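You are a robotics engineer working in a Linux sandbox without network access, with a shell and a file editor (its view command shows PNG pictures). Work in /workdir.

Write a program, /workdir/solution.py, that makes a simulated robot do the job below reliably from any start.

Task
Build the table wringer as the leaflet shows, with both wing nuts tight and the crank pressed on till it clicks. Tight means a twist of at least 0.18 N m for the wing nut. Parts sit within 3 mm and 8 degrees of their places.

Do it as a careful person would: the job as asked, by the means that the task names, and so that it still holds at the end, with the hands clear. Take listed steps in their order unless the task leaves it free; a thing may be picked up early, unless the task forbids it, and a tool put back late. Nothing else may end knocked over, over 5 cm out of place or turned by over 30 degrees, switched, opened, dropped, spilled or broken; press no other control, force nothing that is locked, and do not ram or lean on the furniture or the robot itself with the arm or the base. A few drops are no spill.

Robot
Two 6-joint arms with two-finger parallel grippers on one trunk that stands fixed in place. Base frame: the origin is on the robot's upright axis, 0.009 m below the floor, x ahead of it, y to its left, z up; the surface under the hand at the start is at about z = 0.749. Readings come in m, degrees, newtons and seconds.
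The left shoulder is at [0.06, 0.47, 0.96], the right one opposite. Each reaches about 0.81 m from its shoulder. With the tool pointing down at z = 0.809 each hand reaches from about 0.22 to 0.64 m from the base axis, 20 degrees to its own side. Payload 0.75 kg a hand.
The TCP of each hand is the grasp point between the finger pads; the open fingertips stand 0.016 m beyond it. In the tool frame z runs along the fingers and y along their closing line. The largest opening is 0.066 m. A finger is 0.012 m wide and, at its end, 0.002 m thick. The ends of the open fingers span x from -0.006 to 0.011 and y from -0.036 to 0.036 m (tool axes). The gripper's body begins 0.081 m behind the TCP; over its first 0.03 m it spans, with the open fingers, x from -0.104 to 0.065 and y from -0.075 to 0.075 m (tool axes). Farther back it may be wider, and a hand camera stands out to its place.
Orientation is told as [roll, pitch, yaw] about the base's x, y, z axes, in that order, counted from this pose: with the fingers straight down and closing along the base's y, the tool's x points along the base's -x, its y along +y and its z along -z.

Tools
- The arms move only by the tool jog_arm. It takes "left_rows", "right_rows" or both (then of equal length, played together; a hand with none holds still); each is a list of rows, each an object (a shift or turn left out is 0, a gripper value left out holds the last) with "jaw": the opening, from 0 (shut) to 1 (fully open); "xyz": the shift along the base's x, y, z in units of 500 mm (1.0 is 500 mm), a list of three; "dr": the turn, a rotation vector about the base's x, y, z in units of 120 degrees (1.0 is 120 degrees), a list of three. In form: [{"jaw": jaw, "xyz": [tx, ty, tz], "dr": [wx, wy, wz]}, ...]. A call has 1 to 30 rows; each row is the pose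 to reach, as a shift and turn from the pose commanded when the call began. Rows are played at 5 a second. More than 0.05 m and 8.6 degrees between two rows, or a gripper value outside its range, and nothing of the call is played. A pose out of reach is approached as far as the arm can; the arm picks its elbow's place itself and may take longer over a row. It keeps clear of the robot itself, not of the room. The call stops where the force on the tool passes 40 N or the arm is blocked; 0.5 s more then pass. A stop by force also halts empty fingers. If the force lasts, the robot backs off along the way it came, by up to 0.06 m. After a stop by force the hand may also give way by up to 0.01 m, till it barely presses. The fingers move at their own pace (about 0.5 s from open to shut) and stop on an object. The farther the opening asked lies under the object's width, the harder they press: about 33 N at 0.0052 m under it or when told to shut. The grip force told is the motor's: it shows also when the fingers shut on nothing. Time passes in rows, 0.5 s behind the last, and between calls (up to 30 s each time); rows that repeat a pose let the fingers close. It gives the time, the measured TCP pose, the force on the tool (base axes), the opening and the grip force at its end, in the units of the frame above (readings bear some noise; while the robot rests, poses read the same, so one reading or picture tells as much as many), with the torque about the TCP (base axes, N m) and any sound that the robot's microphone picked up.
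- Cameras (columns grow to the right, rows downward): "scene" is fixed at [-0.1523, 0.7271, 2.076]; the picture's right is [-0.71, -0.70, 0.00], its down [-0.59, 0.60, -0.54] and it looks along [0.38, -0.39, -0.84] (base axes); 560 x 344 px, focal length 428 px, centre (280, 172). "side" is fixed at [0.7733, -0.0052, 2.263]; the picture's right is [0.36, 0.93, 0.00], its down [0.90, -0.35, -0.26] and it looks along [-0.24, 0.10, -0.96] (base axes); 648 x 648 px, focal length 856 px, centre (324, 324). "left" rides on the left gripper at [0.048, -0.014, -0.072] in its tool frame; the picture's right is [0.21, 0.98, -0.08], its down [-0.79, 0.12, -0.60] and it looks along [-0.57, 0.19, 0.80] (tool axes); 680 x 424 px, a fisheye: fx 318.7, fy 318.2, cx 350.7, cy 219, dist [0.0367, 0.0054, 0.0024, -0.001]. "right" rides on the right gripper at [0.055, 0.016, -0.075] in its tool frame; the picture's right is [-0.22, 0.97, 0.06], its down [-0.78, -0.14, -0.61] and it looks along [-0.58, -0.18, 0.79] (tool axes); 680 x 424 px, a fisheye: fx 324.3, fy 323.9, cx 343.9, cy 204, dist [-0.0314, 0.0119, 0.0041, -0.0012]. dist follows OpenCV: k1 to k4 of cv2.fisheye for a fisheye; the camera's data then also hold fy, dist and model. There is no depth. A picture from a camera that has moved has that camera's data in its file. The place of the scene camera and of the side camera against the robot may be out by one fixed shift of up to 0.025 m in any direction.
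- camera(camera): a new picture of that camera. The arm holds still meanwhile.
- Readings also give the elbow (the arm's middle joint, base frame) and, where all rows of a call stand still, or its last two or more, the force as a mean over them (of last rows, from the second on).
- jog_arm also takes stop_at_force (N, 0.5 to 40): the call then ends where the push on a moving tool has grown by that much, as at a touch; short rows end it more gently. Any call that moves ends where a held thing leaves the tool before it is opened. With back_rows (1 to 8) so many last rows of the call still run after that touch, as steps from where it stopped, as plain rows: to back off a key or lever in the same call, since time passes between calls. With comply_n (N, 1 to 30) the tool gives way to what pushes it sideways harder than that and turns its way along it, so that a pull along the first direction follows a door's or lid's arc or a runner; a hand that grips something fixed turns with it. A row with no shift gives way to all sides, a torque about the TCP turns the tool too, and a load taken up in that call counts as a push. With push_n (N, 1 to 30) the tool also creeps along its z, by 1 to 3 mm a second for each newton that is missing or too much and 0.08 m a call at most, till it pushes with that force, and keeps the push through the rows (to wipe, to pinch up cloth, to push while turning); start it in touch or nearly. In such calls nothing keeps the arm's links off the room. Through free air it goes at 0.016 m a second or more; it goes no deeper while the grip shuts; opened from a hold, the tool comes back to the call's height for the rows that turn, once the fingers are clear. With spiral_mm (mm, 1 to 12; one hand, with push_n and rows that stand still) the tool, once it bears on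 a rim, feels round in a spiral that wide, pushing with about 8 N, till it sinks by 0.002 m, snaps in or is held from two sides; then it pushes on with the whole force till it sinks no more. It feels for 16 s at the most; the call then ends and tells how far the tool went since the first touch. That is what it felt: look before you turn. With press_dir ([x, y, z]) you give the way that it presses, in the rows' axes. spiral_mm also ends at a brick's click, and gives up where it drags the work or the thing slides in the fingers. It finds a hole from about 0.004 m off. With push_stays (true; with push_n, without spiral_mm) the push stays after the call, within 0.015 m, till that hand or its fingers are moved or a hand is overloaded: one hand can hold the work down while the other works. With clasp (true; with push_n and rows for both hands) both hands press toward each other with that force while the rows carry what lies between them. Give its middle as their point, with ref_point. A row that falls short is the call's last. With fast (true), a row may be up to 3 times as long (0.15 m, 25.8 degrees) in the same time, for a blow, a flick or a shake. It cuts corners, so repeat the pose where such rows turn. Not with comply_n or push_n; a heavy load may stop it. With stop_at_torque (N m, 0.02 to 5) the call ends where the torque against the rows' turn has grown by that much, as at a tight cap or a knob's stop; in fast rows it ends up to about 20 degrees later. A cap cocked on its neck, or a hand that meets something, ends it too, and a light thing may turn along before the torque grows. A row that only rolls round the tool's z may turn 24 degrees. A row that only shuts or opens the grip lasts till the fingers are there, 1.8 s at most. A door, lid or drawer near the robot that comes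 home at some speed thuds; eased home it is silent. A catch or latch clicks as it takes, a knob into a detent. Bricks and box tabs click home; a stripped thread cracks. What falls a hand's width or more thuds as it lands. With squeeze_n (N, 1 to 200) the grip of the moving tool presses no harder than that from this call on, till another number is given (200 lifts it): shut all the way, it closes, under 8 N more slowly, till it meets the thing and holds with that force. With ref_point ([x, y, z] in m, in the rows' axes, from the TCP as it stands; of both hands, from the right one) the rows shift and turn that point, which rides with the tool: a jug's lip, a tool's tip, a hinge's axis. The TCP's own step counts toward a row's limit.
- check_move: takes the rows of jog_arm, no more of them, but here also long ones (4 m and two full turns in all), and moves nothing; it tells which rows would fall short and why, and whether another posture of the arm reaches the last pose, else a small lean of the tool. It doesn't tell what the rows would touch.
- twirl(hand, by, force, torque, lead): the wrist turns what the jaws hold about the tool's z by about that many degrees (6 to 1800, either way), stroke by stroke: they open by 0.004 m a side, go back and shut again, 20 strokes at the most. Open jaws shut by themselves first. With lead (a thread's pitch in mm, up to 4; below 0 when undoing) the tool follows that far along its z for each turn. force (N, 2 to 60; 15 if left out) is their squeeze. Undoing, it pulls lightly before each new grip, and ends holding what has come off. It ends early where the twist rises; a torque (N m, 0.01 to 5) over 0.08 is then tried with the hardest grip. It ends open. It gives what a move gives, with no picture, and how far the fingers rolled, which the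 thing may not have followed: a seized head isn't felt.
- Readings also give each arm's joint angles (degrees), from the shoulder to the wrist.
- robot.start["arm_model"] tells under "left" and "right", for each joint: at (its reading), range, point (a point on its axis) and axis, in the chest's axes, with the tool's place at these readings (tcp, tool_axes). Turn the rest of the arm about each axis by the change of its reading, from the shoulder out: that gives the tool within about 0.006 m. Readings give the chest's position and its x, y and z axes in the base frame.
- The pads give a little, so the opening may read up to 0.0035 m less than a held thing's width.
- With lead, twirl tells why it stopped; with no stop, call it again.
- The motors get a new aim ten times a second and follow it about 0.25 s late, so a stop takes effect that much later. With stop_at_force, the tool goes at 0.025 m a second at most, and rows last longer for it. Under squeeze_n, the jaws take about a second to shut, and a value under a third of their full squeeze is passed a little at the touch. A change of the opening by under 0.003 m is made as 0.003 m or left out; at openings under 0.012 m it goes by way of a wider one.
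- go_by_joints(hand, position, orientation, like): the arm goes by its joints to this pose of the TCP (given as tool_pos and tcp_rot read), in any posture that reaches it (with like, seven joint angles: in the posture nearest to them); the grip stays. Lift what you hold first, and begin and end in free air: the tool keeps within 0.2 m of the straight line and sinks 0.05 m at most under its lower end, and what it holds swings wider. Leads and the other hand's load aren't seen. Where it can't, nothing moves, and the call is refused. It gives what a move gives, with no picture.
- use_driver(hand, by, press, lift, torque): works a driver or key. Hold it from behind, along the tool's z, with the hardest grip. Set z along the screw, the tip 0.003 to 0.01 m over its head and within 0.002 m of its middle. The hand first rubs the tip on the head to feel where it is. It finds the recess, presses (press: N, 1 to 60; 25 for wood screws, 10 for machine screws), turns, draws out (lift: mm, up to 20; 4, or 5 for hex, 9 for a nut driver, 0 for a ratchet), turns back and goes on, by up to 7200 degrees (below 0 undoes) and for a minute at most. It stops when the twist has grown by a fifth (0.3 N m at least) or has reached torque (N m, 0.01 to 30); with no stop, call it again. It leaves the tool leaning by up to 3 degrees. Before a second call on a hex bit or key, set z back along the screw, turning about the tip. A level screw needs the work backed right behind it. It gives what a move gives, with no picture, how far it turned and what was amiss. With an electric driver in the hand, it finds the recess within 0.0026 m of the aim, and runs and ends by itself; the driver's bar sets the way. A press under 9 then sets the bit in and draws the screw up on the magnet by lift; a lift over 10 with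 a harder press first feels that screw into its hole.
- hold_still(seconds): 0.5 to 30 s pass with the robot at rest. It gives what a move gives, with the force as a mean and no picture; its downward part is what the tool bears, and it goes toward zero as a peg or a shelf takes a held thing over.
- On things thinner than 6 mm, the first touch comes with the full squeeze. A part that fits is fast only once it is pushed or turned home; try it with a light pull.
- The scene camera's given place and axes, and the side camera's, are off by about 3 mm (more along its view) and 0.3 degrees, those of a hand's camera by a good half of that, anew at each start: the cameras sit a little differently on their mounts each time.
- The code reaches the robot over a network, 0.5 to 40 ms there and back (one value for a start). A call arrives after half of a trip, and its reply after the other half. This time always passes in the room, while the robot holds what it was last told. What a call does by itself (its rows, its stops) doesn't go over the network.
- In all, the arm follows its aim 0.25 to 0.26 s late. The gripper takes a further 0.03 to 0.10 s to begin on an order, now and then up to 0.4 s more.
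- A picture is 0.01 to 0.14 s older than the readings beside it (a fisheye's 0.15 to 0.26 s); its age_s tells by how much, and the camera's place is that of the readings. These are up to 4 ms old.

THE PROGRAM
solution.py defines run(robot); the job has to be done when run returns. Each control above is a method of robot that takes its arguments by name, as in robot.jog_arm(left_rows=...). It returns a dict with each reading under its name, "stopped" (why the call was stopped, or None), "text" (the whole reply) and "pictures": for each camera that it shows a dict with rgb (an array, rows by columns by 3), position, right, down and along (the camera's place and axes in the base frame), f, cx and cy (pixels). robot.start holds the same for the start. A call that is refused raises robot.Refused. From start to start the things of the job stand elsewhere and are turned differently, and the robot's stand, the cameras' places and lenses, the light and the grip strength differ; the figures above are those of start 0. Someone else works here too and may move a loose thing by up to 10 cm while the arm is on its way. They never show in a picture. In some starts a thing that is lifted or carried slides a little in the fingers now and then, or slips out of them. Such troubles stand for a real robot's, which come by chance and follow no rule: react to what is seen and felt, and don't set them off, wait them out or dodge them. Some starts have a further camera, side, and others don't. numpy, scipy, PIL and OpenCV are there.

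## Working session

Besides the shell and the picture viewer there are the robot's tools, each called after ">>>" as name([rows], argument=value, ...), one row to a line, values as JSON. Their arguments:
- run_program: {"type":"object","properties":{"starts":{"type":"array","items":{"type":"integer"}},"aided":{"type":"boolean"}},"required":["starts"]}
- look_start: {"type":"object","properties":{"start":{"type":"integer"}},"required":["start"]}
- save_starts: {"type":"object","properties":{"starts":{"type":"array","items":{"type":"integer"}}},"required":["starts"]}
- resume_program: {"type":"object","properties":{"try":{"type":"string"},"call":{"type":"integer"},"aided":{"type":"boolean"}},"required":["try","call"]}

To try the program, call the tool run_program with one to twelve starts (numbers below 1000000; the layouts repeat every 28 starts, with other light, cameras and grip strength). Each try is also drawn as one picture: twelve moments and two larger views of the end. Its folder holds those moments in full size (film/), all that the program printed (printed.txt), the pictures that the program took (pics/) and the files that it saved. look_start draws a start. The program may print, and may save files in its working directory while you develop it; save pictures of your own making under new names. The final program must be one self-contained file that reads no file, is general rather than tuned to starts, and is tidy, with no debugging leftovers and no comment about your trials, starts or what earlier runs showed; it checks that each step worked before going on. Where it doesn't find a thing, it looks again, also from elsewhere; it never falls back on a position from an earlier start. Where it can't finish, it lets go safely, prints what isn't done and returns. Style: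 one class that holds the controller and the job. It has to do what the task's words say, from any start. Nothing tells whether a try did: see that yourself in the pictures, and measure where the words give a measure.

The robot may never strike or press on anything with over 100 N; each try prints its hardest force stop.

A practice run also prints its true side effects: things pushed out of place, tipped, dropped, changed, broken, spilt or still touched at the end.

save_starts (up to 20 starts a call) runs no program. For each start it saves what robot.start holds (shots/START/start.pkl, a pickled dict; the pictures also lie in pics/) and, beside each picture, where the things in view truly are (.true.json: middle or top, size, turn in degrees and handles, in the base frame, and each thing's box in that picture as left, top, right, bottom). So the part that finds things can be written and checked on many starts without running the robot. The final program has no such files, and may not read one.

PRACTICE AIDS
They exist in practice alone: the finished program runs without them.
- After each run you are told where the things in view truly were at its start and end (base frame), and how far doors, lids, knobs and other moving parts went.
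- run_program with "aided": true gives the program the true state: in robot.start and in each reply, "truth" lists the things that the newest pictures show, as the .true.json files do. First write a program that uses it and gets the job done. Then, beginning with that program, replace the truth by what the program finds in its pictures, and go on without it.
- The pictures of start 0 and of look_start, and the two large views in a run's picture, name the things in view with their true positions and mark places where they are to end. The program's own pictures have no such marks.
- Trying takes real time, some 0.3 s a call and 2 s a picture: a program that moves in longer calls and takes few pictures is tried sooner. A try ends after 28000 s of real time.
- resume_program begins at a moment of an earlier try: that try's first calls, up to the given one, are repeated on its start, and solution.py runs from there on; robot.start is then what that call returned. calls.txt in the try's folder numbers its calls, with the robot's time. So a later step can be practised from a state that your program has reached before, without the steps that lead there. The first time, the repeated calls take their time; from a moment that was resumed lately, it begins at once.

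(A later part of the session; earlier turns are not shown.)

```bash
cd /workdir; cat src/c_parts.py src/g_move.py
```

```text
# ---------------------------------------------------------------- the kit, in millimetres

PAINTS = ["none", "table", "green", "steel", "wood", "brass", "red", "cream", "grey", "white",
          "black", "mirror", "bore"]
SIDES = (1, -1)
CHEEK, STUD = 135.0, 21.5   # the slotted cheeks along the frame's x, their studs along its y
POST_TOP, STUD_TOP, SLOT_FLOOR, HUB_END = 179.7, 206.0, 60.0, 186.5
WEIGHTS = {"cream roller": 5.3, "grey roller": 5.2, "bar": 4.4, "brass block": 1.7, "crank": 0.8}   # N


def frame_solids():
    solids = [box(-155, 155, -68, 68, 0, 7, "green")]
    for end in SIDES:
        x0, x1 = end * CHEEK - 10, end * CHEEK + 10
        solids += [box(end * 101.5, end * 104.5, -49.5, 49.5, 7, 13, "green"),
                   box(-101.5, 101.5, end * 46.5, end * 49.5, 7, 13, "green"),
                   prism([(-62, 7), (62, 7), (31, 40), (-31, 40)], 0, x0, x1, "green"),
                   box(x0, x1, -6.75, 6.75, 40, SLOT_FLOOR, "green"),
                   lathe((end * CHEEK, STUD, 0), 2,
                         [(POST_TOP, 3), (STUD_TOP - 1, 3), (STUD_TOP, 2)], "steel")]
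        for s in SIDES:
            post = [(s * 6.75, 40), (s * 31, 40), (s * 31, 156), (s * 13, 156), (s * 6.75, 148)]
            solids += [prism(post, 0, x0, x1, "green"),
                       box(x0, x1, s * 13, s * 31, 156, POST_TOP, "green")]
    return solids


def pan_solids():
    def ring(x, y, c):
        half = [(x, y - c), (x - c, y), (c - x, y), (-x, y - c)]
        return half + [(-a, -b) for a, b in half]
    outer, inner = ring(100, 45, 3.5), ring(97.5, 42.5, 2.5)
    walls = [prism([outer[i - 1], outer[i], inner[i], inner[i - 1]], 2, 0, 18, "white")
             for i in range(8)]
    return [prism(inner, 2, 0, 2, "white"), *walls]


def bearing_solids():
    ears = [box(a * 11.2, a * 15.7, b * 6, b * 17, 0, 20, "wood") for a in SIDES for b in SIDES]
    return [box(-15.7, 15.7, -6, 6, 0, 15.5, "wood"), *ears]


def roller_solids(paint, reach):
    return [lathe((0, 0, 0), 0, [(-110, 20), (110, 20)], paint),
            lathe((0, 0, 0), 0, [(-156, 5), (-110, 5)], "steel"),
            lathe((0, 0, 0), 0, [(110, 5), (reach, 5)], "steel")]


def block_solids():
    flanges = [box(s * 11.2, s * 15.7, -17, 17, 0, 34.5, "brass") for s in SIDES]
    return [box(-11, 11, -6, 6, 0, 34.5, "brass"), *flanges,
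            lathe((0, 0, 0), 2, [(34.5, 3), (46, 3)], "brass")]


def tube(radius, bore, height, paint):
    return [lathe((0, 0, 0), 2, [(0, radius), (height, radius)], paint),
            lathe((0, 0, 0), 2, [(-0.05, bore), (height + 0.05, bore)], "bore")]


def bar_solids(z=0):
    solids = [box(-115, 115, -16, 16, z, z + 14, "green")]
    for end in SIDES:
        solids += [box(end * 115, end * 155, -31, 31, z, z + 14, "green"),
                   lathe((end * CHEEK, STUD, z), 2, [(13, 4.25), (14.05, 4.25)], "black")]
    return solids


def nut_solids():
    wing = np.array([(6.3, 2.5), (11.7, 5), (18.3, 15.8), (18.1, 20), (13.5, 21.2), (6.3, 11.6)])
    return [*tube(7.65, 3.35, 12.2, "mirror"), *(prism(wing * (s, 1), 0, -1.8, 1.8, "mirror") for s in SIDES)]


def crank_solids():
    return [lathe((0, 0, 0), 2, [(0, 13), (28, 13)], "green"), box(0, 64, -8, 8, 23, 28, "green"),
            lathe((56, 0, 0), 2, [(28, 8), (48, 10.5), (68, 11), (88, 8)], "red")]


def rest_solids():
    solids = [box(-130, 130, -4.2, 4.2, 0, 3, "wood")]
    for end in SIDES:
        solids.append(box(end * 130, end * 141, -58, 58, 0, 20, "wood"))
        solids += [box(end * 130, end * 141, y - 2.5, y + 2.5, 20, 28, "wood")
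                   for y in (-47.5, -25, 25, 47.5)]
    return solids


def leaflet_solids():
    return [prism([(-98, 0), (98, 0), (59, 272)], 0, -215, 215, "white")]


def finger_solids(opening, knuckles=False):
    """The two fingers in the tool's frame; they toe in, so they hold with their tips."""
    def section(side, z, x0, x1, y0, y1):
        return [(x, side * (opening / 2 + y), z)
                for x, y in ((x0, y0), (x1, y0), (x1, y1), (x0, y1))]
    solids = [loft(section(s, 16, -2.6, 7.6, 0, 2), section(s, -30, -18.8, 16.8, 4.5, 22), "black")
              for s in SIDES]
    if knuckles:
        for s in SIDES:
            middle = section(s, -44, -25, 26, 3, 31)
            solids += [loft(section(s, -30, -19, 17, 4, 22), middle, "black"),
                       loft(middle, section(s, -80, -37, 30, 3, 38), "black")]
    return solids


TIP = shift(2.5 * MM, 0, 12 * MM)   # where the fingertips hold, in the tool's frame
DOWN = np.diag([-1.0, 1.0, -1.0, 1.0])
LEANS = (0, 15, -15, 30, -30, 42, -42)


def pinches(point, across, width, leans=LEANS, seating=45, cost=0.0, room=7):
    """Grips at a point, closing along the y of across, from either side and at several leans.

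    Those that lean by no more than seating also serve to put the part into the wringer.
    """
    return [Record(point=np.array(point, float), width=width, room=room, seats=abs(lean) <= seating,
                   turn=across @ ry(lean) @ rz(side) @ DOWN, cost=cost)
            for lean in leans for side in (0, 180)]


def sized(grips, scale):
    """Grips as tool poses in the part's axes, in metres."""
    return [Record(pose=shift(*grip.point * scale * MM) @ grip.turn @ inv(TIP), seats=grip.seats,
                   width=grip.width * scale * MM, cost=grip.cost,
                   opening=(grip.width * scale + 2 * grip.room) * MM) for grip in grips]


def grips_for(name):
    about = (*LEANS, 52, -52, 90, -90, 132, -132)
    if name == "frame":
        return [grip for s in SIDES for grip in pinches((CHEEK, s * 19, 128), rz(90), 20, room=9)]
    if name == "pan":
        return [*(grip for x in (-16, 0, 16)
                  for grip in pinches((x, 43.8, 12), SAME, 2.5, seating=15, cost=abs(x) / 50)),
                *pinches((98.8, 0, 9), rz(90), 2.5, seating=-1, cost=4)]
    if "roller" in name:
        return [grip for x in (-9, 0, 9)
                for grip in pinches((x, 0, -6), SAME, 40, LEANS, 15, abs(x) / 20)]
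    if name == "bar":
        return [grip for x in (-25, 0, 25) for slant in (0, 13, -13)
                for grip in pinches((x, 0, 9 if slant else 7.5), rx(slant), 32, room=6,
                                    seating=20 - abs(x), cost=(abs(x) + abs(slant)) / 6)]
    if name == "bearing":
        return [*pinches((0, 0, 10), rz(90), 31, about, 15),
                *pinches((13, 0, 10), SAME, 34, about, -1, 1.5)]
    if name == "brass block":
        return [*pinches((0, 0, 22), rz(90), 31, about, 30),
                *pinches((13, 0, 20), SAME, 34, about, -1, 2)]
    if name == "buffer":
        return pinches((0, 0, 9.7), SAME, 21, about[:11], 15)
    if name == "wing nut":
        return pinches((0, 0, 15), SAME, 36, (*LEANS, 52, -52, 65, -65, 80, -80, 95, -95, 115, -115,
                                              135, -135), 0, room=6)
    if name == "crank":
        hub = [(10, 0, (0, -20)), (8, 0, (15,)), (9, 15, (0, 20)), (7.5, 15, (27,)), (7, 15, (34,))]
        handle = [(62, roll, (0, 20, 35)) for roll in (0, 20, -20)]
        grips = [grip for s in SIDES
                 for x, width, cost, places in ((0, 26, 0, hub), (56, 21.7, 3, handle))
                 for z, roll, leans in places
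                 for grip in pinches((x, 0, z), rz(-s * roll) @ rx(s * 90) @ rz(s * 90), width,
                                     leans, cost=cost, room=6)]
        for grip in grips:   # it goes on by its hub, with the hand leaning away from the wringer
            grip.seats = grip.point[0] == 0 and grip.turn[2, 2] < -0.4
        return grips
    return []


def clamp_paths(scale):
    """From either side, the open tool's way astride the crank's cheek and hub.

    It ends with the inner fingertip on the shaft.
    """
    way = MM * np.array([(-2, -62, 28), (-2, -52, 22), (-2, -44, 16), (-2, -38, 12), (-2, -24, 9),
                         (0.5, -15, 6), (1, 2, 5), (0, 0, 0)])
    return np.array([shift(*(way * [1, side, 1] + np.array([CHEEK - 10, 0, 85.5]) * scale * MM).T)
                     @ rx(65 * side) @ ry(2) @ rz(-95 * side) @ DOWN
                     @ shift(2.6 * MM, side * OPEN / 2, -16 * MM) for side in SIDES])


def twins_of(name, period, scale):
    """The turns after which a thing looks and works the same."""
    twins = [rz(yaw) for yaw in range(0, 360, period)]
    if "roller" in name:
        twins = [twin @ rx(roll) for roll in (0, 14, -14, 28, -28) for twin in twins]
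    if name == "buffer":
        twins += [shift(z=19.5 * MM * scale) @ rx(180) @ twin for twin in twins[::6]]
    return np.array(twins)


def make_kinds(scale):
    """The kinds of things at the kit's scale.

    A kind looks the same after a turn by its period about its z; it lies on the table in one of
    its lies, usually the first, with some wobble in height, roll and pitch. Its marks are the
    solids that tell its two ends apart.
    """
    def kind(name, solids, count, period, turns=(SAME,), wobble=(1.5, 0.4, 0.4), raised=0, marks=()):
        small = max(norm(item.corners).max() for item in solids) < 60
        form, lies = shape(solids, scale, 1.5 if small else 4), []
        for turn in turns:
            corners = apply(turn, form.corners)
            middle = (corners.min(0) + corners.max(0)) / 2 * (not raised)
            lies.append(shift(*-middle[:2], raised * scale * MM - corners[:, 2].min()) @ turn)
        return name, Record(name=name, form=form, count=count, period=period, lies=lies,
                            wobble=wobble, small=small, grips=sized(grips_for(name), scale),
                            twins=twins_of(name, period, scale), weight=WEIGHTS.get(name, 0) * scale ** 3,
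                            marks=shape(marks, scale, 1.5) if marks else None)

    frame, bar = frame_solids(), bar_solids()
    return dict([
        kind("frame", frame, 1, 360, marks=[item for item in frame if item.paint == "steel"]),
        kind("leaflet", leaflet_solids(), 1, 360, wobble=(2, 2, 0.5)),
        kind("bar", bar, 1, 360, marks=[item for item in bar if item.paint == "black"]),
        kind("grey roller", roller_solids("grey", 156), 1, 180, wobble=(3, 0.01, 1), raised=5),
        kind("pan", pan_solids(), 1, 180),
        kind("cream roller", roller_solids("cream", 180), 1, 360, wobble=(3, 0.01, 1), raised=5,
             marks=[lathe((0, 0, 0), 0, [(160, 5), (180, 5)], "steel")]),
        kind("rest", rest_solids(), 1, 180),
        kind("crank", crank_solids(), 1, 360, (rx(92), rx(-92)), (1.5, 2, 2)),
        kind("buffer", tube(11, 4.3, 19.5, "red"), 2, 30, (SAME, ry(90))),
        kind("brass block", block_solids(), 2, 180, (SAME, rx(90), ry(90))),
        kind("bearing", bearing_solids(), 2, 180, (SAME, rx(90), ry(90), rx(180))),
        kind("wing nut", nut_solids(), 2, 180, (ry(95), SAME), (1.5, 8, 3)),
    ])



# ---------------------------------------------------------------- the controller and the job

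# Poses high over the table: azimuth, radius, tilt and roll, as for the left hand.
OUTLOOKS = [(22, 0.44, 5, 0), (10, 0.22, -15, -25), (-15, 0.24, -15, 0), (-55, 0.36, -12, 25),
            (-50, 0.49, 10, 0), (-25, 0.5, 12, -20), (-5, 0.42, -10, 0)]
PARKED = (5, 0.24, -5, 0)
SIDESTEPS = MM * np.array([(0, 0), (0, 0), (1, 0), (-1, 0), (0, 1), (0, -1), (2, 0), (-2, 0)])
# The pan's way into its pocket: along it, towards the gripped side and up, how far it is tipped,
# and the newtons with which it is pushed along and aside.
PAN_PATH = [(-9, -5, 15, 1, 0, 0), (-9, -5, 6, 1, 0, 0), (-9, 2, 6, 1, 0, 1), (3, 2, 6, 1, 2.3, 0.7),
            (2, 1.5, -2, 0, 2, 0.5), (0, 0, -1, 0, 0, 0)]
SEAT_SLACK = {"pan": (7, 4, 3, 2, 1.5, 2), "crank": (4, 1.5, 1.5, 7, 4, 3)}
MOST_LEAD = 0.056   # with its command farther ahead than this, an arm counts as blocked
SNUG, TIGHT, PITCH = 0.13, 0.42, 1 * MM   # twists in N m: a nut begins to bear, and is surely tight
SPOT_CORNERS = np.array([(x, y, 0.003) for x in (-0.012, 0.012) for y in (-0.012, 0.012)])


class Setback(Exception):
    """A step did not work out."""


class WringerJob:
    def __init__(self, robot):
        self.robot = robot
        self.arms = {name: Record(name=name, bias=np.zeros(11), lens_shift=SAME, tint=None,
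                                  sag=np.zeros(6), load=None, command=None) for name in HANDS}
        for hand, arm in self.arms.items():
            arm.mount = inv(read_tool(robot.start, hand)) @ camera_of(robot.start["pictures"][hand])[1]
        self.table, self.scale, self.busy, self.snapped = 0.74, 1.0, None, False
        self.sightings, self.things, self.swept = [], [], []
        self.note(robot.start)

    # ------------------------------------------------------------ moving

    def note(self, reply):
        self.reply = reply
        self.snapped |= any(sound in str(reply.get("heard")) for sound in ("snap", "click"))
        for arm in self.arms.values():
            arm.joints = postures(arm.name, read_tool(reply, arm.name))
            arm.tool = biased(arm.name, arm.bias, arm.joints)
            arm.width = reply[arm.name + "_width"]
        return reply

    def learn_sag(self, arm, travel):
        """Learns how far the joints rest from their command, friction aside."""
        lag = arm.joints - postures(arm.name, arm.command)
        shown = np.where(np.abs(travel) > 0.13, lag + np.sign(travel) * PLAY,
                         np.clip(arm.sag, lag - PLAY, lag + PLAY))
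        arm.sag = np.clip(arm.sag + (0.85 if norm(travel) > 10 else 0.6) * (shown - arm.sag), -4, 4)
        arm.aim = arm.joints

    def reset_command(self, arm, joints):
        """Goes to a posture by an absolute order, after which the commanded pose is known."""
        pose = forward(arm.name, joints)
        turn = Rotation.from_matrix((pose @ DOWN)[:3, :3]).as_euler("xyz", degrees=True)
        side = -OUTWARD[arm.name]
        like = np.insert(joints * [side, 1, 1, side, 1, side], 2, 0)
        self.note(self.robot.go_by_joints(hand=arm.name, position=pose[:3, 3].tolist(),
                                          orientation=turn.tolist(), like=like.tolist()))
        arm.command, arm.aim, arm.sag, arm.in_step = pose, arm.joints, arm.joints - joints, True

    def follow(self, arm, path, opening=None, free=True, **options):
        """Plays postures as rows, leading each joint by its sag and friction.

        free tells that the move ends without touching anything. Gives why it stopped, if it did.
        """
        orders, mark, before = [], arm.aim, arm.joints
        lead = np.clip(postures(arm.name, arm.command) + arm.sag - arm.aim, -PLAY, PLAY) * 0.7
        for joints in path:
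            going = np.abs(joints - mark) > 0.05
            before = np.where(going & ((joints - mark) * lead < 0), mark, before)
            lead = np.where(going, np.sign(joints - mark) * PLAY, lead)
            mark = np.where(going, joints, mark)
            orders.append(forward(arm.name, joints - arm.sag + lead))
        jaw = {} if opening is None else {"jaw": float(np.clip(opening / OPEN, 0, 1))}
        for first in range(0, len(orders), 30):
            poses = [arm.command, *orders[first:first + 30]]
            strides = norm(np.reshape([gap(b, a) for a, b in zip(poses, poses[1:])], (-1, 2, 3)))
            fast = {"fast": True} if (strides > (0.049, 0.148)).any() else {}
            rows = [{"xyz": (step[:3] / 0.5).tolist(), "dr": (np.degrees(step[3:]) / 120).tolist(),
                     **jaw} for step in (gap(pose, arm.command) for pose in poses[1:])]
            self.note(self.robot.jog_arm(**{arm.name + "_rows": rows}, **fast, **options))
            arm.command, arm.aim = poses[-1], path[-1]
            if self.reply["stopped"]:
                self.lose_step(arm)
                return self.reply["stopped"]
        if free:
            self.learn_sag(arm, arm.joints - before)
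        return None

    def lose_step(self, arm):
        """After a stop the robot commands the pose that it has reached."""
        arm.command, arm.aim, arm.in_step = forward(arm.name, arm.joints - arm.sag), arm.joints, False

    def line(self, arm, *poses, pace=0.03, **options):
        """Moves the tool straight from pose to pose."""
        rows = [arm.aim]
        for pose in poses:
            start = biased(arm.name, arm.bias, rows[-1])
            step = gap(pose, start)
            path = solve(arm, np.array([moved(start, t * step) for t in np.linspace(0, 1, 25)]))
            if leeway(path).min() < min(-4, leeway(path[0])):
                raise Setback("it is out of reach")
            rows.extend(paced(arm.name, path, pace))
        return self.follow(arm, rows[1:], **options)

    def settle(self, arm, pose, within=1.0, tries=3):
        """Corrects the tool until it is within some millimetres of a pose, sideways above all."""
        for _ in range(tries):
            error = gap(pose, arm.tool)
            if norm(error[3:]) < np.radians(0.7 * within):
                error[3:] = 0
            if norm(error * [1, 1, 0.35, 0.03, 0.03, 0.03]) < within * MM:
                return
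            goal = solve(arm, moved(arm.tool, error))
            self.follow(arm, paced(arm.name, np.linspace(arm.aim, goal, 3), 0.015))

    def push(self, arm, tools, forces, rows=3):
        """Takes the tool through poses, leading the soft joints so that the fingertips exert forces."""
        path = [arm.aim]
        for joints, force in zip(solve(arm, np.reshape(tools, (-1, 4, 4))), np.reshape(forces, (-1, 3))):
            levers = levers_of(arm.name, joints)
            led = joints + np.degrees(levers @ force / STIFFNESS)
            most = np.degrees(MOST_LEAD / max(norm(levers[0]), 0.49))
            led[0] = np.clip(led[0], arm.joints[0] - most, arm.joints[0] + most)
            path.extend(np.linspace(path[-1], led, 1 + rows + int(np.abs(led - path[-1]).max() / 2))[1:])
        return self.follow(arm, path[1:], free=False)

    def shove(self, arm, goal, way, most, done=lambda: False):
        """Presses along a way towards a pose, ever harder up to most newtons, and then eases off."""
        levers = levers_of(arm.name, arm.joints)
        give = way @ (levers.T / STIFFNESS @ levers) @ way
        lead, aside, left = 0, np.zeros(3), gap(goal, arm.tool)[:3] @ way
        for _ in range(50):
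            if left < 0.6 * MM or lead > min(MOST_LEAD, most * give) or done():
                break
            lead += np.clip(0.8 * left, MM, max(2.5 * give, 2 * MM))
            if self.push(arm, shift(*aside - way * left) @ goal, way * lead / give):
                break
            error = gap(goal, arm.tool)[:3]
            self.trace("prod F%.1f r%.0f/%.0f" % (lead / give, -way @ self.reply["left_ft_force"], norm(np.array(self.reply["left_ft_force"]))), None, self.frame, gap(inv(self.frame.pose) @ arm.tool, inv(self.frame.pose) @ goal))
            lead, left = max(lead - left + error @ way, 0), error @ way
            aside = 0.6 * (aside + error - left * way)
        self.push(arm, arm.tool, way * min(0.15 * lead / give, 5), 5)

    def take_turn(self, arm):
        """Only one arm at a time leaves its parking place."""
        if self.busy is not None and self.busy is not arm:
            self.go_aloft(self.busy, PARKED)
        self.busy = arm

    def travel(self, arm, pose, opening=None):
        """Moves the tool to a pose by a route that keeps it and its load clear of everything."""
        self.take_turn(arm)
        goal = solve(arm, pose)
        if leeway(goal) < -4:
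            raise Setback("it is out of reach")
        carried = finger_points(max(arm.width, opening or 0))
        if arm.load:
            carried = np.vstack([carried, apply(arm.hold, sketch(arm.load.kind.form))])
        route = safest_route(arm, goal, carried, self.ground(arm.load))
        if self.follow(arm, paced(arm.name, route, 0.04 if arm.load else 0.06), opening):
            raise Setback("the arm was stopped on its way")
        if not arm.in_step:
            self.reset_command(arm, postures(arm.name, arm.command))

    def go_aloft(self, arm, outlook):
        azimuth, radius, tilt, roll = outlook
        side = OUTWARD[arm.name]
        pose = polar(arm.name, side * azimuth, radius, 1.08, tilt, side * roll)
        if arm.command is None:
            self.reset_command(arm, solve(arm, pose))
        else:
            self.travel(arm, pose, OPEN)
        self.busy = None if outlook is PARKED else arm
```

```bash
cd /workdir; cat src/f_find.py src/f_tow.py
```

```text
def lying(kind, pose, millimetres, degrees):
    """A prior for a thing that lies about at a pose."""
    along = pose[:3, 0] if abs(pose[2, 0]) < 0.7 else pose[:3, 2]
    return expect(kind.form, pose, (millimetres, millimetres, *kind.wobble, degrees),
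                  rz(heading(along)))


def nearest_twin(kind, pose, former):
    twins = pose @ kind.twins
    return twins[(twins[:, :3, :3] * former[:3, :3]).sum((1, 2)).argmax()]


def find_large(views, kind, lie, spots, yaws, others):
    """Poses among the spots in which a large thing shows by both its paints and its edges."""
    finds = []
    for guess in sweep(views, kind.form, lie, spots, yaws, 3):
        near = best_views(views, kind.form, guess.pose, others, 3)
        if near:
            pose = track(near[0], lying(kind, guess.pose, 10, 2.5), others).pose
            found = fit(near, lying(kind, pose, 10, 2.5), others, reaches=(10, 6, 4))
            finds.append(Record(kind=kind, pose=found.pose, score=guess.score + found.score))
    return finds


def marks_shown(view, kind, pose, others):
    """How much of a thing's marks a view shows, and could show, as it lies and end for end."""
    pose, shown = fit([view], lying(kind, pose, 4, 1), others).pose, np.zeros((2, 2))
    slides = np.mgrid[-2:3, -2:3].reshape(2, -1, 1).transpose(1, 2, 0)
    for i, turned in enumerate((pose, pose @ rz(180))):
        edge = edges_in(view, kind.marks, turned, [(kind.form, turned), *others], 1.5)
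        if len(edge.pixels) > 5:
            shown[:, i] = support(view, edge, edge.pixels + slides, 1.2).sum(1).max(), len(edge.pixels)
    return shown


def mosaic(views, spots, others=()):
    """The logarithm of the colours at spots of the table's plane, and where any view shows them."""
    total = weights = 0.0
    for view in views:
        pixels, shown = unhidden(view, spots, others)
        weight = (shown / norm(spots - view.pose[:3, 3]) ** 6)[..., None]
        total, weights = total + weight * sample(view.rgb, pixels), weights + weight
    return np.log(total / (weights + 1e-9) + 8).astype(np.float32), weights[..., 0] > 0


def find_table(views, centre, height):
    """The table's rectangle, by its straight edges round a spot near its middle."""
    step, halves = 0.005, np.array([110, 200])
    cells = np.dstack(np.mgrid[-halves[0]:halves[0] + 1, -halves[1]:halves[1] + 1])
    plan, shown = mosaic(views, np.insert(centre[:2] + cells * step, 2, height, 2))
    shown = cv2.erode(np.float32(shown & (plan[..., 1] > 3.9)), np.ones((5, 5)))
    plan = blur(plan, 1) @ np.float32([[3, 0, 0], [-3, -3, 1], [0, 3, 0]])
    best = Record(score=-1)
    for yaw in np.arange(-12, 12.1, 0.5):
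        pixels = (cells @ rz(yaw)[:2, :2].T + halves)[..., ::-1]
        image, weight = sample(plan, pixels), sample(shown, pixels)[..., None]
        score, middle = 0, []
        for axis, size in enumerate(np.round(TABLE_SIZE / step).astype(int)):
            slope = np.moveaxis(np.gradient(image, axis=axis) * weight, axis, 0)[:, 60:-60]
            lines = norm(np.median(slope, 1)) ** 0.7
            pairs = lines[size:] + lines[:-size]
            score += pairs.max()
            middle.append((pairs.argmax() + size / 2 - halves[axis]) * step)
        if score > best.score:
            best = Record(score=score, pose=shift(*centre[:2], height) @ rz(yaw) @ shift(*middle))
    return best.pose


TABLE_SIZE = np.array([0.7, 1.395])


def within(points, plot, margin=0.035):
    """Tells which points lie over the table, whose middle is at plot."""
    return (np.abs(apply(inv(plot), points)[..., :2]) < TABLE_SIZE / 2 - margin).all(-1)


def tint_within(views, plot):
    """The middling colour of the table in a camera's views."""
    spots, found = grid(0.02, plot[2, 3]), []
    spots = spots[within(spots, plot)]
    for view in views:
        pixels, shown = unhidden(view, spots[norm(spots - view.pose[:3, 3]) < 0.6], ())
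        found.append(sample(colours(view.rgb), pixels)[shown > 0])
    found = np.vstack(found)
    return np.median(found[norm((found - np.median(found, 0)) * [3, 3, 1]) < 0.5], 0)


def find_clutter(views, spots, plot, others):
    """Things on the table that are not of the kit, each taken for a tall drum."""
    plan, shown = mosaic(views, spots, others)
    shown &= within(spots, plot @ shift(0.04), -0.03)
    covered = np.uint8(shown & (plan[..., 0] < np.median(plan[shown][:, 0]) - 0.6))
    rims = cv2.findContours(covered, cv2.RETR_EXTERNAL, cv2.CHAIN_APPROX_SIMPLE)[0]
    cv2.drawContours(covered, rims, -1, 1, cv2.FILLED)
    depth, drums = cv2.distanceTransform(covered, cv2.DIST_L2, 5) * norm(spots[0, 1] - spots[0, 0]), []
    while depth.max() > 0.03:
        spot, radius = spots[np.unravel_index(depth.argmax(), depth.shape)], depth.max() + 0.005
        form = shape([lathe((0, 0, 0), 2, [(0, radius / MM), (90, radius / MM)], "black")], 1.0, 10)
        drums.append(Record(kind=Record(name="clutter", form=form, small=False, marks=None), pose=shift(*spot)))
        depth[norm(spots - spot) < radius + 0.03] = 0
    return drums


def unhidden(view, points, others):
    """Pixels of points, and one for each that the view shows, else zero."""
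    back = inv(view.pose)
    seen = apply(back, points)
    pixels = project(view.lens, seen)
    shown = sample(view.clear, pixels) > 0.9
    bodies = [(form, back @ pose) for form, pose in others]
    shown[shown] = cast_all(bodies, unit(seen[shown]))[0] > norm(seen[shown])
    return pixels, shown.astype(np.float32)


def busy_spots(views, spots, plot, others):
    """The spots of a grid that show edges running all ways, as small parts do; plainest first."""
    total, weights = 0.0, 0.02
    for view in views:
        height, width = view.clear.shape
        beams = rays(view.lens, np.dstack(np.meshgrid(np.arange(1.5, width, 4), np.arange(1.5, height, 4))))
        beams, eye = beams @ view.pose[:3, :3].T, view.pose[:3, 3]
        floor = eye + beams * (plot[2, 3] - eye[2]) / np.minimum(beams[..., 2:], -0.05)
        free = unhidden(view, floor, others)[1] * within(floor, plot, 0)
        free = cv2.erode(cv2.resize(free, (width, height)), np.ones((7, 7))) > 0.9
        image = np.log(blur(view.rgb.astype(np.float32), 1) + 20)
        gy, gx = np.gradient(image, axis=(0, 1))
        gain = free / (norm(gx) ** 2 + norm(gy) ** 2 + 0.008)
        size = 0.011 * view.lens.fx / (eye[2] - plot[2, 3] + 0.05)
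        xx, yy, xy = (blur((a * b).sum(2) * gain, size) for a, b in ((gx, gx), (gy, gy), (gx, gy)))
        pixels, shown = unhidden(view, spots + [0, 0, 0.01], others)
        weight = blur(shown, 1.5) ** 2 * (0.4 / norm(spots - eye)) ** 4
        total = total + weight * sample(xx + yy - np.hypot(xx - yy, 2 * xy), pixels)
        weights = weights + weight
    score = total / weights
    peaks = (score == cv2.dilate(score, np.ones((9, 9)))) & (score > 0.02)
    return spots[peaks][np.argsort(-score[peaks])]


def shading(form, pose, eye, beams):
    """Four layers that a shape's picture is made of: its top, itself, its shadow and the ground."""
    beams, size = beams.reshape(-1, 3) @ pose[:3, :3], beams.shape[:2]
    far, higher = (cast(form, apply(inv(pose), eye + [0, 0, up]), beams)[0].reshape(size)
                   for up in (0, 1e-4))
    top, whole = (blur(np.float32(mask), 0.8) for mask in (higher > far + 0.9e-4, far < 9))
    return np.array([top, whole, blur(whole, 3) * (1 - whole), np.ones_like(whole)])


def resemblance(view, kinds, lies, spot, others):
    """How much of what a view shows round a spot each small kind explains, in each lie and yaw."""
    size, slide, step = 38, 13, 1.7 * MM
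    eye, centre, wide = view.pose[:3, 3], spot + [0, 0, 0.012], (size + 2 * slide,) * 2
    across = unit(np.cross(centre - eye, [1, 0, 0]))
    axes = np.array([across, np.cross(unit(centre - eye), across)]) * step
    beams = unit(centre + (np.dstack(np.indices(wide)) - (wide[0] - 1) / 2) @ axes - eye)
    pixels, weight = unhidden(view, eye + beams * (spot[2] - eye[2]) / beams[..., 2:], others)
    weight = cv2.erode(weight, np.ones((3, 3)))
    patch = np.moveaxis(sample(colours(view.rgb, 1.2), pixels) * [3, 3, 1], 2, 0)
    patch -= (patch * weight).sum((1, 2), keepdims=True) / (weight.sum() + 1e-6)

    def slid(layers, images):
        sums = np.fft.irfft2(np.fft.rfft2(layers, wide).conj() * np.fft.rfft2(images * weight))
        return np.moveaxis(sums[..., :2 * slide + 1, :2 * slide + 1], (-2, -1), (0, 1))

    variance = slid(np.ones((size, size)), np.square(patch).sum(0)) + 0.004 * size ** 2
    finds = []
    for kind, lie in ((kind, lie) for kind in kinds for lie in kind.lies[:lies]):
        odds = odds_at(view, pixels, kind.form.paints[0])
        period = kind.period if abs(lie[2, 2]) > 0.99 else 360
        for yaw in range(0, period * int((weight * odds).sum() > 15), 15):
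            pose = shift(*spot) @ rz(yaw) @ lie
            layers = shading(kind.form, pose, eye, beams[slide:-slide, slide:-slide])
            shared = slid(layers[:, None], patch)
            factors = np.linalg.solve(slid(layers[:, None] * layers, 1) + np.eye(4), shared)
            score = ((factors * shared).sum((2, 3)) / variance
                     * np.sqrt(0.01 + np.abs(slid(layers[1], odds)) / layers[1].sum()))
            beam = centre + (np.array(divmod(score.argmax(), 2 * slide + 1)) - slide) @ axes - eye
            place = eye + beam * (centre[2] - eye[2]) / beam[2]
            finds.append(Record(kind=kind, lie=lie, pose=shift(*(place - centre)) @ pose, score=score.max()))
    return sorted(finds, key=lambda found: -found.score)


def identify(view, kinds, lies, spot, others):
    """The small things that may lie near a spot of a close view, the likeliest first."""
    guesses, finds = resemblance(view, kinds, lies, spot, others), []
    if guesses and norm((middle(guesses[0]) - spot)[:2]) > 0.016:
        guesses = resemblance(view, kinds, lies, np.append(middle(guesses[0])[:2], spot[2]), others)
    for kind, lie in ((kind, lie) for kind in kinds for lie in kind.lies[:lies]):
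        likely = [guess for guess in guesses if guess.lie is lie and guess.score > 0.3 * guesses[0].score]
        for rank, guess in enumerate(likely[:3]):
            # A bearing's top may have the table's colour, and its shaded side be taken for the top.
            starts = [(0, 2.5), (0, 6), (7, 2.5), (-7, 2.5), (13, 2.5), (-13, 2.5)]
            for aside, slack in starts[:1 if rank else 6 if kind.name == "bearing" else 2]:
                pose = shift(*guess.pose[:2, 1] * aside * MM) @ guess.pose
                found = track(view, lying(kind, pose, slack, 7), others, int(60 * slack ** 2))
                finds.append(Record(kind=kind, pose=found.pose, score=found.score * guess.score ** 0.5))
    return sorted(finds, key=lambda found: -found.score)


# ---------------------------------------------------------------- towing the frame

GYRATION = 0.168   # how far from its middle the frame's friction acts, at the nominal scale


def towed(pose, post, targets, scale, steps=10):
    """The poses that the frame slides through while one post is pulled straight to each target."""
    yaw = np.full(len(targets), heading(pose[:3, 0]))
    start, poses = apply(pose, post)[:2], []
    stride = (targets - start) / steps
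    for i in range(1, steps + 1):
        for _ in range(3):
            lever = rz(yaw)[:, :2, :2] @ post[:2]
            twist = lever[:, 0] * stride[:, 1] - lever[:, 1] * stride[:, 0]
            yaw = yaw + np.degrees(twist / ((GYRATION * scale) ** 2 + post[:2] @ post[:2])) / 3
        poses.append(shift(*(start + i * stride).T, pose[2, 3]) @ rz(yaw) @ shift(*-post[:2]))
    return np.stack(poses, 1)


def remoteness(poses, scale, rollers):
    """How ill the frame's poses suit the left arm's upright hand, and the way to the rollers."""
    posts = apply_each(poses, np.array([(end * CHEEK, y, 0) for end in SIDES for y in (0, STUD)])
                       * scale * MM)[..., :2]
    out = posts - SHOULDER["left"][:2]
    bearing = np.degrees(np.arctan2(out[..., 1], out[..., 0])).min(-1)
    beside = norm(posts[..., None, :] - rollers[:, :2]).min((-1, -2))
    excess = [(norm(out).max(-1) - 0.512) / 0.011, (0.29 - norm(out).min(-1)) / 0.015,
              (-42 - bearing) / 6, (0.15 - beside) / 0.015]
    return np.square(np.maximum(excess, 0)).sum(0)


def plan_tow(arm, frame, kinds, scale, fixed, loose, plot, rollers):
    """Pulls that bring the frame into easy reach: for each, the post and the poses passed."""
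    base = frame.kind.form.high
    rim = np.array([(x * base[0], y * base[1], 0) for x in np.linspace(-1, 1, 17)
                    for y in np.linspace(-1, 1, 9) if max(abs(x), abs(y)) == 1])
    strides = np.array([rz(way)[:2, 0] * length for way in range(0, 360, 15)
                        for length in (0.03, 0.06, 0.1, 0.15, 0.2, 0.26, 0.33)])
    cranks = (short_of("crank", seat_of("crank", 1, scale), 0.005) @ turns_at_seat("crank")[:, None]
              @ np.array([grip.pose for grip in kinds["crank"].grips if not grip.cost])).reshape(-1, 4, 4)
    alone = relief([(frame.kind.form, shift(0.6, 0, 0.7)),
                    (kinds["bar"].form, shift(0.6, 0, 0.72) @ seat_of("bar", 1, scale))], 0.7)
    cranks = cranks[headroom(alone, apply_each(shift(0.6, 0, 0.7) @ cranks, PALM))[:, 3] > 0.01]
    cranks, clamps = cranks[cranks[:, 2, 2] < -0.4], clamp_paths(scale)[:, [0, -1]]
    prods = rz(180) @ shift(0.175 * scale, 0, 0.08 * scale) @ PRODS

    def final_cost(pose):
        return (remoteness(pose, scale, rollers)
                + min(20, effort(arm, pose @ cranks, 0.04, fixed, 0).min())
                + min(40, effort(arm, pose @ clamps, OPEN, fixed, 0).max(1).min()) / 2
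                + min(40, effort(arm, pose @ prods, 0, fixed, 0).min()) / 3)

    def pulls(pose, end):
        post = np.array([end * CHEEK, 0, 0]) * scale * MM
        paths = towed(pose, post, apply(pose, post)[:2] + strides, scale)
        points = apply_each(paths, rim)
        free = (headroom(fixed, points) > -2 * MM).sum(-1)
        free_now = (headroom(fixed, apply(pose, rim)) > -2 * MM).sum()
        squeeze = np.array([9, 4, 1.5, 0.5, 0.15, 0, 0])
        cost = (np.maximum(squeeze[free] - squeeze[free_now] * 0.6 ** np.arange(10), 0).sum(1)
                + 3 + 6 * norm(strides) + 2.5 * (headroom(loose, points)[..., 3] < -2 * MM).mean(1)
                + np.where(within(points, plot, 0.01).all((1, 2)), 0, np.inf))
        out = apply_each(paths, post[None])[:, :, 0, :2] - SHOULDER[arm.name][:2]
        arm_of_force = np.abs((out[..., ::-1] * [1, -1] * unit(strides)[:, None]).sum(-1))
        cost += 12 * np.maximum(arm_of_force * norm(out) / 0.49 ** 2 - 1, 0).max(1)
        grips = rz(90 - 90 * end) @ np.array([grip.pose for grip in frame.kind.grips])
        room = np.minimum(leeway(solve(arm, paths[:, 3::3, None] @ grips)).min(1),
                          leeway(solve(arm, pose @ grips))).max(1)
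        return paths, cost + np.where(room > 0, 4 * np.exp(-np.maximum(room, 0) / 6), np.inf)

    beam = [Record(pose=frame.pose, cost=0.0, pulls=[])]
    best = final_cost(frame.pose), []
    for _ in range(4):
        options = []
        for node, end in ((node, end) for node in beam for end in SIDES):
            paths, costs = pulls(node.pose, end)
            hope = node.cost + costs + 2 * np.sqrt(remoteness(paths[:, -1], scale, rollers))
            options += [Record(pose=paths[i, -1], cost=node.cost + costs[i], hope=hope[i],
                               pulls=[*node.pulls, Record(end=end, poses=paths[i])])
                        for i in np.flatnonzero(node.cost + costs < best[0])]
        beam = []
        for node in sorted(options, key=lambda node: node.hope)[:400]:
            apart = [norm(apply(node.pose - other.pose, rim[::8])).max() for other in beam]
            if len(beam) < 24 and min(apart, default=1) > 0.045:
                beam.append(node)
            if node.cost + remoteness(node.pose, scale, rollers) < best[0]:
                best = min(best, (node.cost + final_cost(node.pose), node.pulls), key=lambda b: b[0])
    return best
```

```bash
cd /workdir; cat src/f_plan.py
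```

```text
# ---------------------------------------------------------------- room on the table

CELL, MAP_CORNER, MAP_SIZE = 2.5 * MM, np.array([-0.1, -1.0]), np.array([460, 880])
MARGINS = np.array([1.5, 4, 7, 12, 20, 32]) * MM


def level(pose, height):
    """The pose with the same place and heading that stands upright at a height."""
    return shift(*pose[:2, 3], height) @ rz(heading(pose[:3, 0]))


def grid(step, height):
    x, y = np.mgrid[0.17:0.9:step, -0.85:1.1:step]
    return np.dstack([x, y, np.full_like(x, height)])


def middle(thing):
    return apply(thing.pose, thing.kind.form.centre)


def corners_of(thing):
    return apply(thing.pose, thing.kind.form.corners)


def berth(points, corners):
    """How far, seen from above, points lie outside the hull of some corners."""
    sides = ConvexHull(corners[:, :2]).equations
    return (points[..., :2] @ sides[:, :2].T + sides[:, 2]).max(-1)


def sketch(form, count=60):
    """A few points spread over a shape's edges."""
    points = np.vstack([form.corners, form.points, form.rims[:, :3] - form.rims[:, 6:7] * [0, 0, 1]
                        * np.abs(form.rims[:, 3:4])])
    chosen, far = [], norm(points - form.centre)
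    while len(chosen) < count and far.max() > 0.011:
        chosen.append(points[far.argmax()])
        far = np.minimum(far if len(chosen) > 1 else np.inf, norm(points - chosen[-1]))
    return np.array(chosen)


def cells_of(points):
    return np.clip((points[..., :2] - MAP_CORNER) / CELL + 0.5, 0, MAP_SIZE - 1).astype(np.int32)


def relief(bodies, table):
    """Heights of the table, the robot's stand and the bodies, widened by each of the margins."""
    x, y = MAP_CORNER[:, None, None] + CELL * np.mgrid[:MAP_SIZE[0], :MAP_SIZE[1]]
    heights = np.where((x < 0.18) & (np.abs(y) < 0.64), 0.85, table).astype(np.float32)
    heights[np.hypot(x - 0.06, np.abs(y) - 0.47) < 0.085] = 1.0
    for form, pose in bodies:
        cells = cells_of(apply(pose, form.corners))
        area = tuple(slice(a, b + 1) for a, b in zip(cells.min(0), cells.max(0)))
        eye = apply(pose, form.centre) + [0, 0, 60]
        beams = unit(np.dstack([x[area], y[area], 0 * x[area] + table]).reshape(-1, 3) - eye)
        top = eye[2] + cast(form, apply(inv(pose), eye), beams @ pose[:3, :3])[0] * beams[:, 2]
        top = np.where(top > table, np.maximum(top, table + 6 * MM), table)
        heights[area] = np.maximum(heights[area], top.reshape(x[area].shape))
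    discs = [np.uint8(np.hypot(*np.mgrid[-13:14, -13:14]) <= m / CELL + 0.5) for m in MARGINS]
    return Record(table=table, tops=np.dstack([cv2.dilate(heights, disc) for disc in discs])
                  .reshape(-1, len(MARGINS)))


def headroom(ground, points):
    """For each set of points and each margin, the least height above the relief."""
    cells = cells_of(points)
    tops = ground.tops[cells[..., 0] * MAP_SIZE[1] + cells[..., 1]]
    return (points[..., 2:].astype(np.float32) - tops).min(-2)


def finger_points(opening):
    sections = [(16, -2.6, 7.6, 0, 2), (8, -5.4, 9.2, 1, 5.5), (0, -8.2, 10.8, 1.5, 9),
                (-12, -12.5, 13.2, 3, 14), (-30, -19, 17, 4, 22), (-44, -25, 26, 3, 31),
                (-62, -31, 28, 3, 35)]
    return np.array([(x, side * (opening / MM / 2 + y), z) for z, x0, x1, y0, y1 in sections
                     for side in SIDES for x, y in ((x0, y0), (x0, y1), (x1, y0), (x1, y1),
                                                    ((x0 + x1) / 2, y1))]) * MM


def palm_points():
    across = np.interp(np.linspace(-108, 72, 9), [-108, -45, 45, 72], [32, 77, 77, 36])
    points = [(x, y, -60) for x in (32, 51, 70) for y in (-34, -12, 12, 34)]
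    for x, half in zip(np.linspace(-108, 72, 9), across):
        points += [(x, y, -78) for y in np.linspace(-half, half, round(half / 11) + 1)]
        points += [(x, side * half, z) for side in SIDES for z in (-112, -145)]
    return np.array(points) * MM


def prod_poses():
    """Poses in which a corner of the shut fingertips pushes on a shaft's end, clear of the cheek.

    The end lies at the origin and faces along x.
    """
    tools = np.array([rz(way) @ rx(lean) @ rz(roll) @ DOWN for way in range(-10, 191, 10)
                      for lean in (40, 50, 60, 70) for roll in range(-180, 1, 30)])
    tips = apply_each(tools, MM * np.array([(x, y, 16) for x in (-2.6, 7.6) for y in (-1.5, 1.5)]))
    corners = tips[np.arange(len(tips)), tips[..., 0].argmin(1)]
    tools = shift(*-(corners + (tips.mean(1) - corners) * [0, 0.25, 0.25]).T) @ tools
    for points, face, width in ((finger_points(0), -0.005, 0.042), (PALM, 0.012, 0.052)):
        x, y, _ = apply_each(tools, points).T
        tools = tools[((x > face) | (np.abs(y) > width)).all(0)]
    return tools


PALM = palm_points()
PRODS = prod_poses()


def arm_points(tools, joints):
    """Points on the gripper's body and under the forearm."""
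    waist, slope = np.radians(joints[..., 0]), np.radians(joints[..., 1] + joints[..., 2])
    along = np.stack([np.cos(waist) * np.sin(slope), np.sin(waist) * np.sin(slope), np.cos(slope)], -1)
    aside = np.stack([-np.sin(waist), np.cos(waist), 0 * waist], -1)
    axes = np.stack([along, aside, np.cross(aside, along)], -2)
    forearm = np.array([(-back, y, 0.04) for back in np.arange(0, 0.23, 0.028) for y in (-0.03, 0, 0.03)])
    wrist = apply_each(tools, np.array([[0, 0, -HAND]]))
    return np.concatenate([apply_each(tools, PALM), wrist + forearm @ axes], -2)


def effort(arm, tools, opening, ground, rise=0.04, weight=0):
    """How awkward it is for an arm to bring its tool to each pose; infinite where it cannot."""
    joints = solve(arm, tools)
    room = np.minimum(leeway(joints), leeway(solve(arm, shift(z=rise) @ tools)) + 2)
    cost = np.where(room > 0, 4 * np.exp(-np.maximum(room, 0) / 6) + 2 * (1 + tools[..., 2, 2]), np.inf)
    cost += np.maximum(np.abs(joints[..., 3]) - 105, 0) / 5 + np.maximum(26 - joints[..., 4], 0) / 3
    if weight:
        spare = payload(joints) - weight
        cost += np.where(spare > -0.3, 40 * np.exp(-3 * np.maximum(spare, -0.3)), np.inf)
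    can = np.isfinite(cost)
    fingers = headroom(ground, apply_each(tools[can], finger_points(opening))) > -1.5 * MM
    cost[can] += np.array([np.inf, 3, 1, 0.3, 0, 0, 0])[fingers.sum(-1)]
    can = np.isfinite(cost)
    body = headroom(ground, arm_points(tools[can], joints[can])) > MARGINS * 0.7
    cost[can] += np.array([np.inf, 8, 3, 1.2, 0.4, 0, 0])[body.sum(-1)]
    return cost


def grip_efforts(arms, kind, poses, ground, rise=0.04):
    """Efforts by arm, grip, pose and twin for holding a thing at some poses."""
    twins = np.reshape(poses, (-1, 1, 4, 4)) @ kind.twins
    return np.array([[effort(arm, twins @ grip.pose, grip.opening, ground, rise, kind.weight) + grip.cost
                      + slant_cost(kind, twins @ grip.pose) for grip in kind.grips] for arm in arms])


def slant_cost(kind, tools):
    """The fingers close level, unless they hold something round."""
    round_thing = "roller" in kind.name or kind.name == "crank"
    return np.where(round_thing | (np.abs(tools[..., 2, 1]) < 0.25), 0, np.inf)


def relay(arms, thing, stops, final, ground, later, must_stop):
    """The first leg of the easiest way to get a thing into a grip from which it can be seated.

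    final holds the effort of seating by arm and grip; on the way the thing may be put down at
    any of the stops, for another grip or the other arm.
    """
    here = grip_efforts(arms, thing.kind, thing.pose, ground)[:, :, 0] + thing.grudges
    onward = final + (np.inf if must_stop else 0)
    if (here.min(-1) + onward).min() > 9:
        there = grip_efforts(arms, thing.kind, stops.poses, later)
        holding, least = final, there.min(-1)
        for _ in range(4):
            lying_there = (least + holding[..., None]).min((0, 1))[stops.settles]
            through = least + lying_there + stops.costs + 5
            holding = np.minimum(final, through.min(-1, initial=np.inf))
        onward = np.minimum(onward, through.min(-1, initial=np.inf))
    total = here + onward[..., None]
    a, g, t = np.unravel_index(total.argmin(), total.shape)
    if np.isinf(total.min()):
        raise Setback("no grip is within reach")
    leg = Record(arm=arms[a], grip=thing.kind.grips[g], twin=thing.kind.twins[t], choice=(a, g),
                 stop=None, lifts=True, cost=total.min())
    if must_stop or onward[a, g] < final[a, g]:
        i = through[a, g].argmin()
        twin = thing.kind.twins[there[a, g, i].argmin()]
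        leg.stop, leg.settled = stops.poses[i] @ twin, stops.poses[stops.settles[i]]
    return leg


def odd_pinch(arms, thing, ground):
    """The easiest way to pinch a small thing about its middle, whichever way it is turned."""
    points, best = apply(thing.pose, sketch(thing.kind.form)), Record(cost=np.inf)
    boss = {"wing nut": (0, 0, 0.007), "crank": (0, 0, 0.013)}.get(thing.kind.name)
    centre = apply(thing.pose, boss or thing.kind.form.centre)
    points = points[norm(points - centre) < 0.036]
    for yaw in range(0, 360, 15):
        extent = apply(rz(-yaw), points - centre)[:, 1]
        opening = min(np.ptp(extent) + 0.009, OPEN)
        tools = (shift(*centre) @ rz(yaw) @ shift(y=(extent.min() + extent.max()) / 2)
                 @ ry(np.arange(-50, 51, 10)) @ DOWN @ inv(TIP))
        for arm in arms:
            costs = effort(arm, tools, opening, ground, 0.02) + 30 * opening
            if costs.min() < best.cost:
                grip = Record(pose=inv(thing.pose) @ tools[costs.argmin()], width=None, opening=opening)
                best = Record(arm=arm, grip=grip, twin=SAME, stop=None, lifts=True, cost=costs.min())
    if np.isinf(best.cost):
        raise Setback("no hand can get at it")
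    return best


def bar_slide(arms, bar, ground, plot):
    """A way to slide the bar by a corner of its head to where it can be lifted by its middle."""
    scale, centre, legs = bar.kind.form.high[0] / 155, middle(bar), []
    steps = [np.append(rz(way)[:3, 0] * length, [0, 0, turn]) for way in range(0, 360, 30)
             for length in (0.05, 0.1, 0.15) for turn in (0, 0.5, -0.5)]
    paths = np.array([[moved(bar.pose, t * step) for t in (0.2, 0.4, 0.6, 0.8, 1)] for step in steps])
    points = apply_each(paths, sketch(bar.kind.form) * [1, 1, 0])
    stops = paths[(headroom(ground, points)[..., 1] > -0.005).all(1) & within(points, plot, 0).all((1, 2)), -1]
    onward = np.minimum(grip_efforts(arms, bar.kind, stops, ground).min((0, 1, 3)), 100 * stops[:, 0, 3])
    lugs = [grip for x in SIDES for y in SIDES for grip in pinches((x * CHEEK, y * 26, 7.5), rz(90), 40)]
    for arm, grip in ((arm, grip) for grip in sized(lugs, scale / MM) for arm in arms):
        costs = effort(arm, np.vstack([[bar.pose], stops]) @ grip.pose, grip.opening, ground, 0.01)
        legs += [Record(arm=arm, grip=grip, twin=SAME, stop=stop, lifts=False, cost=cost)
                 for stop, cost in zip(stops, costs[0] + costs[1:] + onward) if np.isfinite(cost)]
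    if not legs:
        raise Setback("no hand can get at it")
    return min(legs, key=lambda leg: leg.cost + 5 * norm(leg.stop[:3, 3] - centre))


def free_stops(kind, ground, plot, lies=1, count=500):
    """Poses on the bare table in which a thing may be put down, most of them between the arms."""
    dice = np.random.default_rng(0)
    x, y, yaw, luck = dice.uniform([0.2, -0.5, 0, 0], [0.75, 1, 360, 1], (60 * count, 4)).T
    nearer, farther = (np.hypot(x - 0.06, np.abs(y) + side * 0.47) for side in (-1, 1))
    keep = (nearer < 0.66) & ((farther < 0.7) | (luck < (0.12 if kind.small else 1)))
    places = shift(x[keep], y[keep], ground.table) @ rz(yaw[keep])
    lies = [(lie, 0) for lie in kind.lies[:lies + (kind.name in ("crank", "wing nut"))]]
    if "roller" in kind.name:
        lies = [(shift(z=kind.form.high[2]), 4)]
    points = np.vstack([apply(lie, sketch(kind.form)) for lie, _ in lies]) * [1, 1, 0]
    points = apply_each(places, np.vstack([points, points[:24] * [1, 0.2, 0]]))
    free = (headroom(ground, points) > -2 * MM).sum(1) * within(points, plot, 0.04 * kind.small).all(1)
    chosen = np.flatnonzero(free >= 4 + kind.small)[:count * 2 // len(kind.twins) // len(lies)]
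    settles = list(range(len(lies)))
    if kind.name == "wing nut":
        for lean in (10, -10, 18, -18):
            lies.append((shift(z=abs(lean) * 0.125 * MM) @ ry(lean), (lean / 12) ** 2))
            settles.append(1)
    return Record(poses=np.vstack([places[chosen] @ lie for lie, _ in lies]),
                  costs=np.concatenate([(6 - free[chosen]) * 0.7 + cost for _, cost in lies]),
                  settles=np.concatenate([np.arange(len(chosen)) + i * len(chosen) for i in settles]))


def raised(arm, joints, height):
    """The posture with the tool that much higher, drawn in as far as the arm's reach demands."""
    if not height:
        return joints
    pose = shift(z=height) @ forward(arm.name, joints)
    wrist = pose[:3, 3] - HAND * pose[:3, 2] - SHOULDER[arm.name]
    most = np.sqrt(max(0.598 ** 2 - wrist[2] ** 2, 0.01))
    pose[:2, 3] -= unit(wrist[:2]) * max(0, norm(wrist[:2]) - most)
    return np.clip(postures(arm.name, pose), JOINT_LOW, JOINT_HIGH)


def safest_route(arm, goal, carried, ground):
    """Postures from the arm's aim to the goal that keep the hand and its load off the relief."""
    heights, best = (0, 0.04, 0.1, 0.17, 0.26), (np.inf, None)
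    ups, downs = ([raised(arm, joints, height) for height in heights
                   if not height or forward(arm.name, joints)[2, 3] + height < ground.table + 0.42]
                  for joints in (arm.aim, goal))

    def leg(a, b):
        path = np.linspace(a, b, 2 + int(norm((b - a) * [1, 1, 0.6, 0.4, 0.4, 0.3]) / 1.5))
        tools = biased(arm.name, arm.bias, path)
        points = np.concatenate([apply_each(tools, carried), arm_points(tools, path)], 1)
        risk = np.array([400, 60, 25, 10, 4, 2, 1])[(headroom(ground, points) > MARGINS).sum(1)]
        return (risk[1:] + risk[:-1]) @ norm(np.diff(points, axis=0)).max(1), list(path[1:])

    climbs, descents = ([leg(a, b) for a, b in zip(ups, ups[1:])],
                        [leg(b, a) for a, b in zip(downs, downs[1:])])
    for i, j in np.ndindex(len(ups), len(downs)):
        legs = [*climbs[:i], leg(ups[i], downs[j]), *descents[:j][::-1]]
        cost = sum(cost for cost, _ in legs)
        if cost < best[0]:
            best = cost, [arm.aim, *(joints for _, path in legs for joints in path)]
    return np.array(best[1])


def seat_of(name, end, scale):
    """Where a part belongs, in the frame's axes; end tells which cheek it goes to."""
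    x, y, z = {"pan": (0, 0, 7), "bearing": (CHEEK, 0, SLOT_FLOOR), "cream roller": (0, 0, 80.5),
               "grey roller": (0, 0, 120.5), "brass block": (CHEEK, 0, 125.5),
               "buffer": (CHEEK, 0, 160), "bar": (0, 0, POST_TOP),
               "wing nut": (CHEEK, STUD, POST_TOP + 14), "crank": (158.5, 0, 80.5)}[name]
    return shift(*np.array([x * end, y, z]) * scale * MM) @ ry(90 * (name == "crank"))


def turns_at_seat(name):
    """The turns about its own z that a part is free to have at its seat."""
    return rz(np.arange(0, 360, 15)) if name in ("wing nut", "crank") else SAME[None]


def short_of(name, seat, distance):
    """The pose in which a part has that far left to go to its seat, in the frame's axes."""
    return (shift(x=distance) if name == "crank" else shift(z=distance)) @ seat


def misfit(name, pose, place):
    """The gap from a place to a part's pose in the frame's axes, but for the turn that is free."""
    if name in ("pan", "bearing", "brass block", "bar"):
        return gap(pose, place)
    axis = 0 if "roller" in name else 2
    return np.append((pose - place)[:3, 3], np.cross(place[:3, axis], pose[:3, axis]))


def sits(kind, error):
    if kind.name == "pan":   # anywhere in its pocket, but not with an edge on the rim
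        highest = error[2] + np.abs(error[3:5]) @ kind.form.high[1::-1]
        return norm(error[:2]) < 3.2 * MM and highest < 3.5 * MM
    return norm(error[:3]) < 2.6 * MM and norm(error[3:]) < np.radians(6)
STAGES = {"pan": (14, 6, 0), "bearing": (127, 119.7, 62), "cream roller": (112, 92, 0),
          "grey roller": (72, 52, 0), "brass block": (61, 54.2, 0), "buffer": (26, 11.5, 0),
          "bar": (33, 26.3, 0), "wing nut": (19, 12.3, 0), "crank": (45.5, 21.5, 5)}
```

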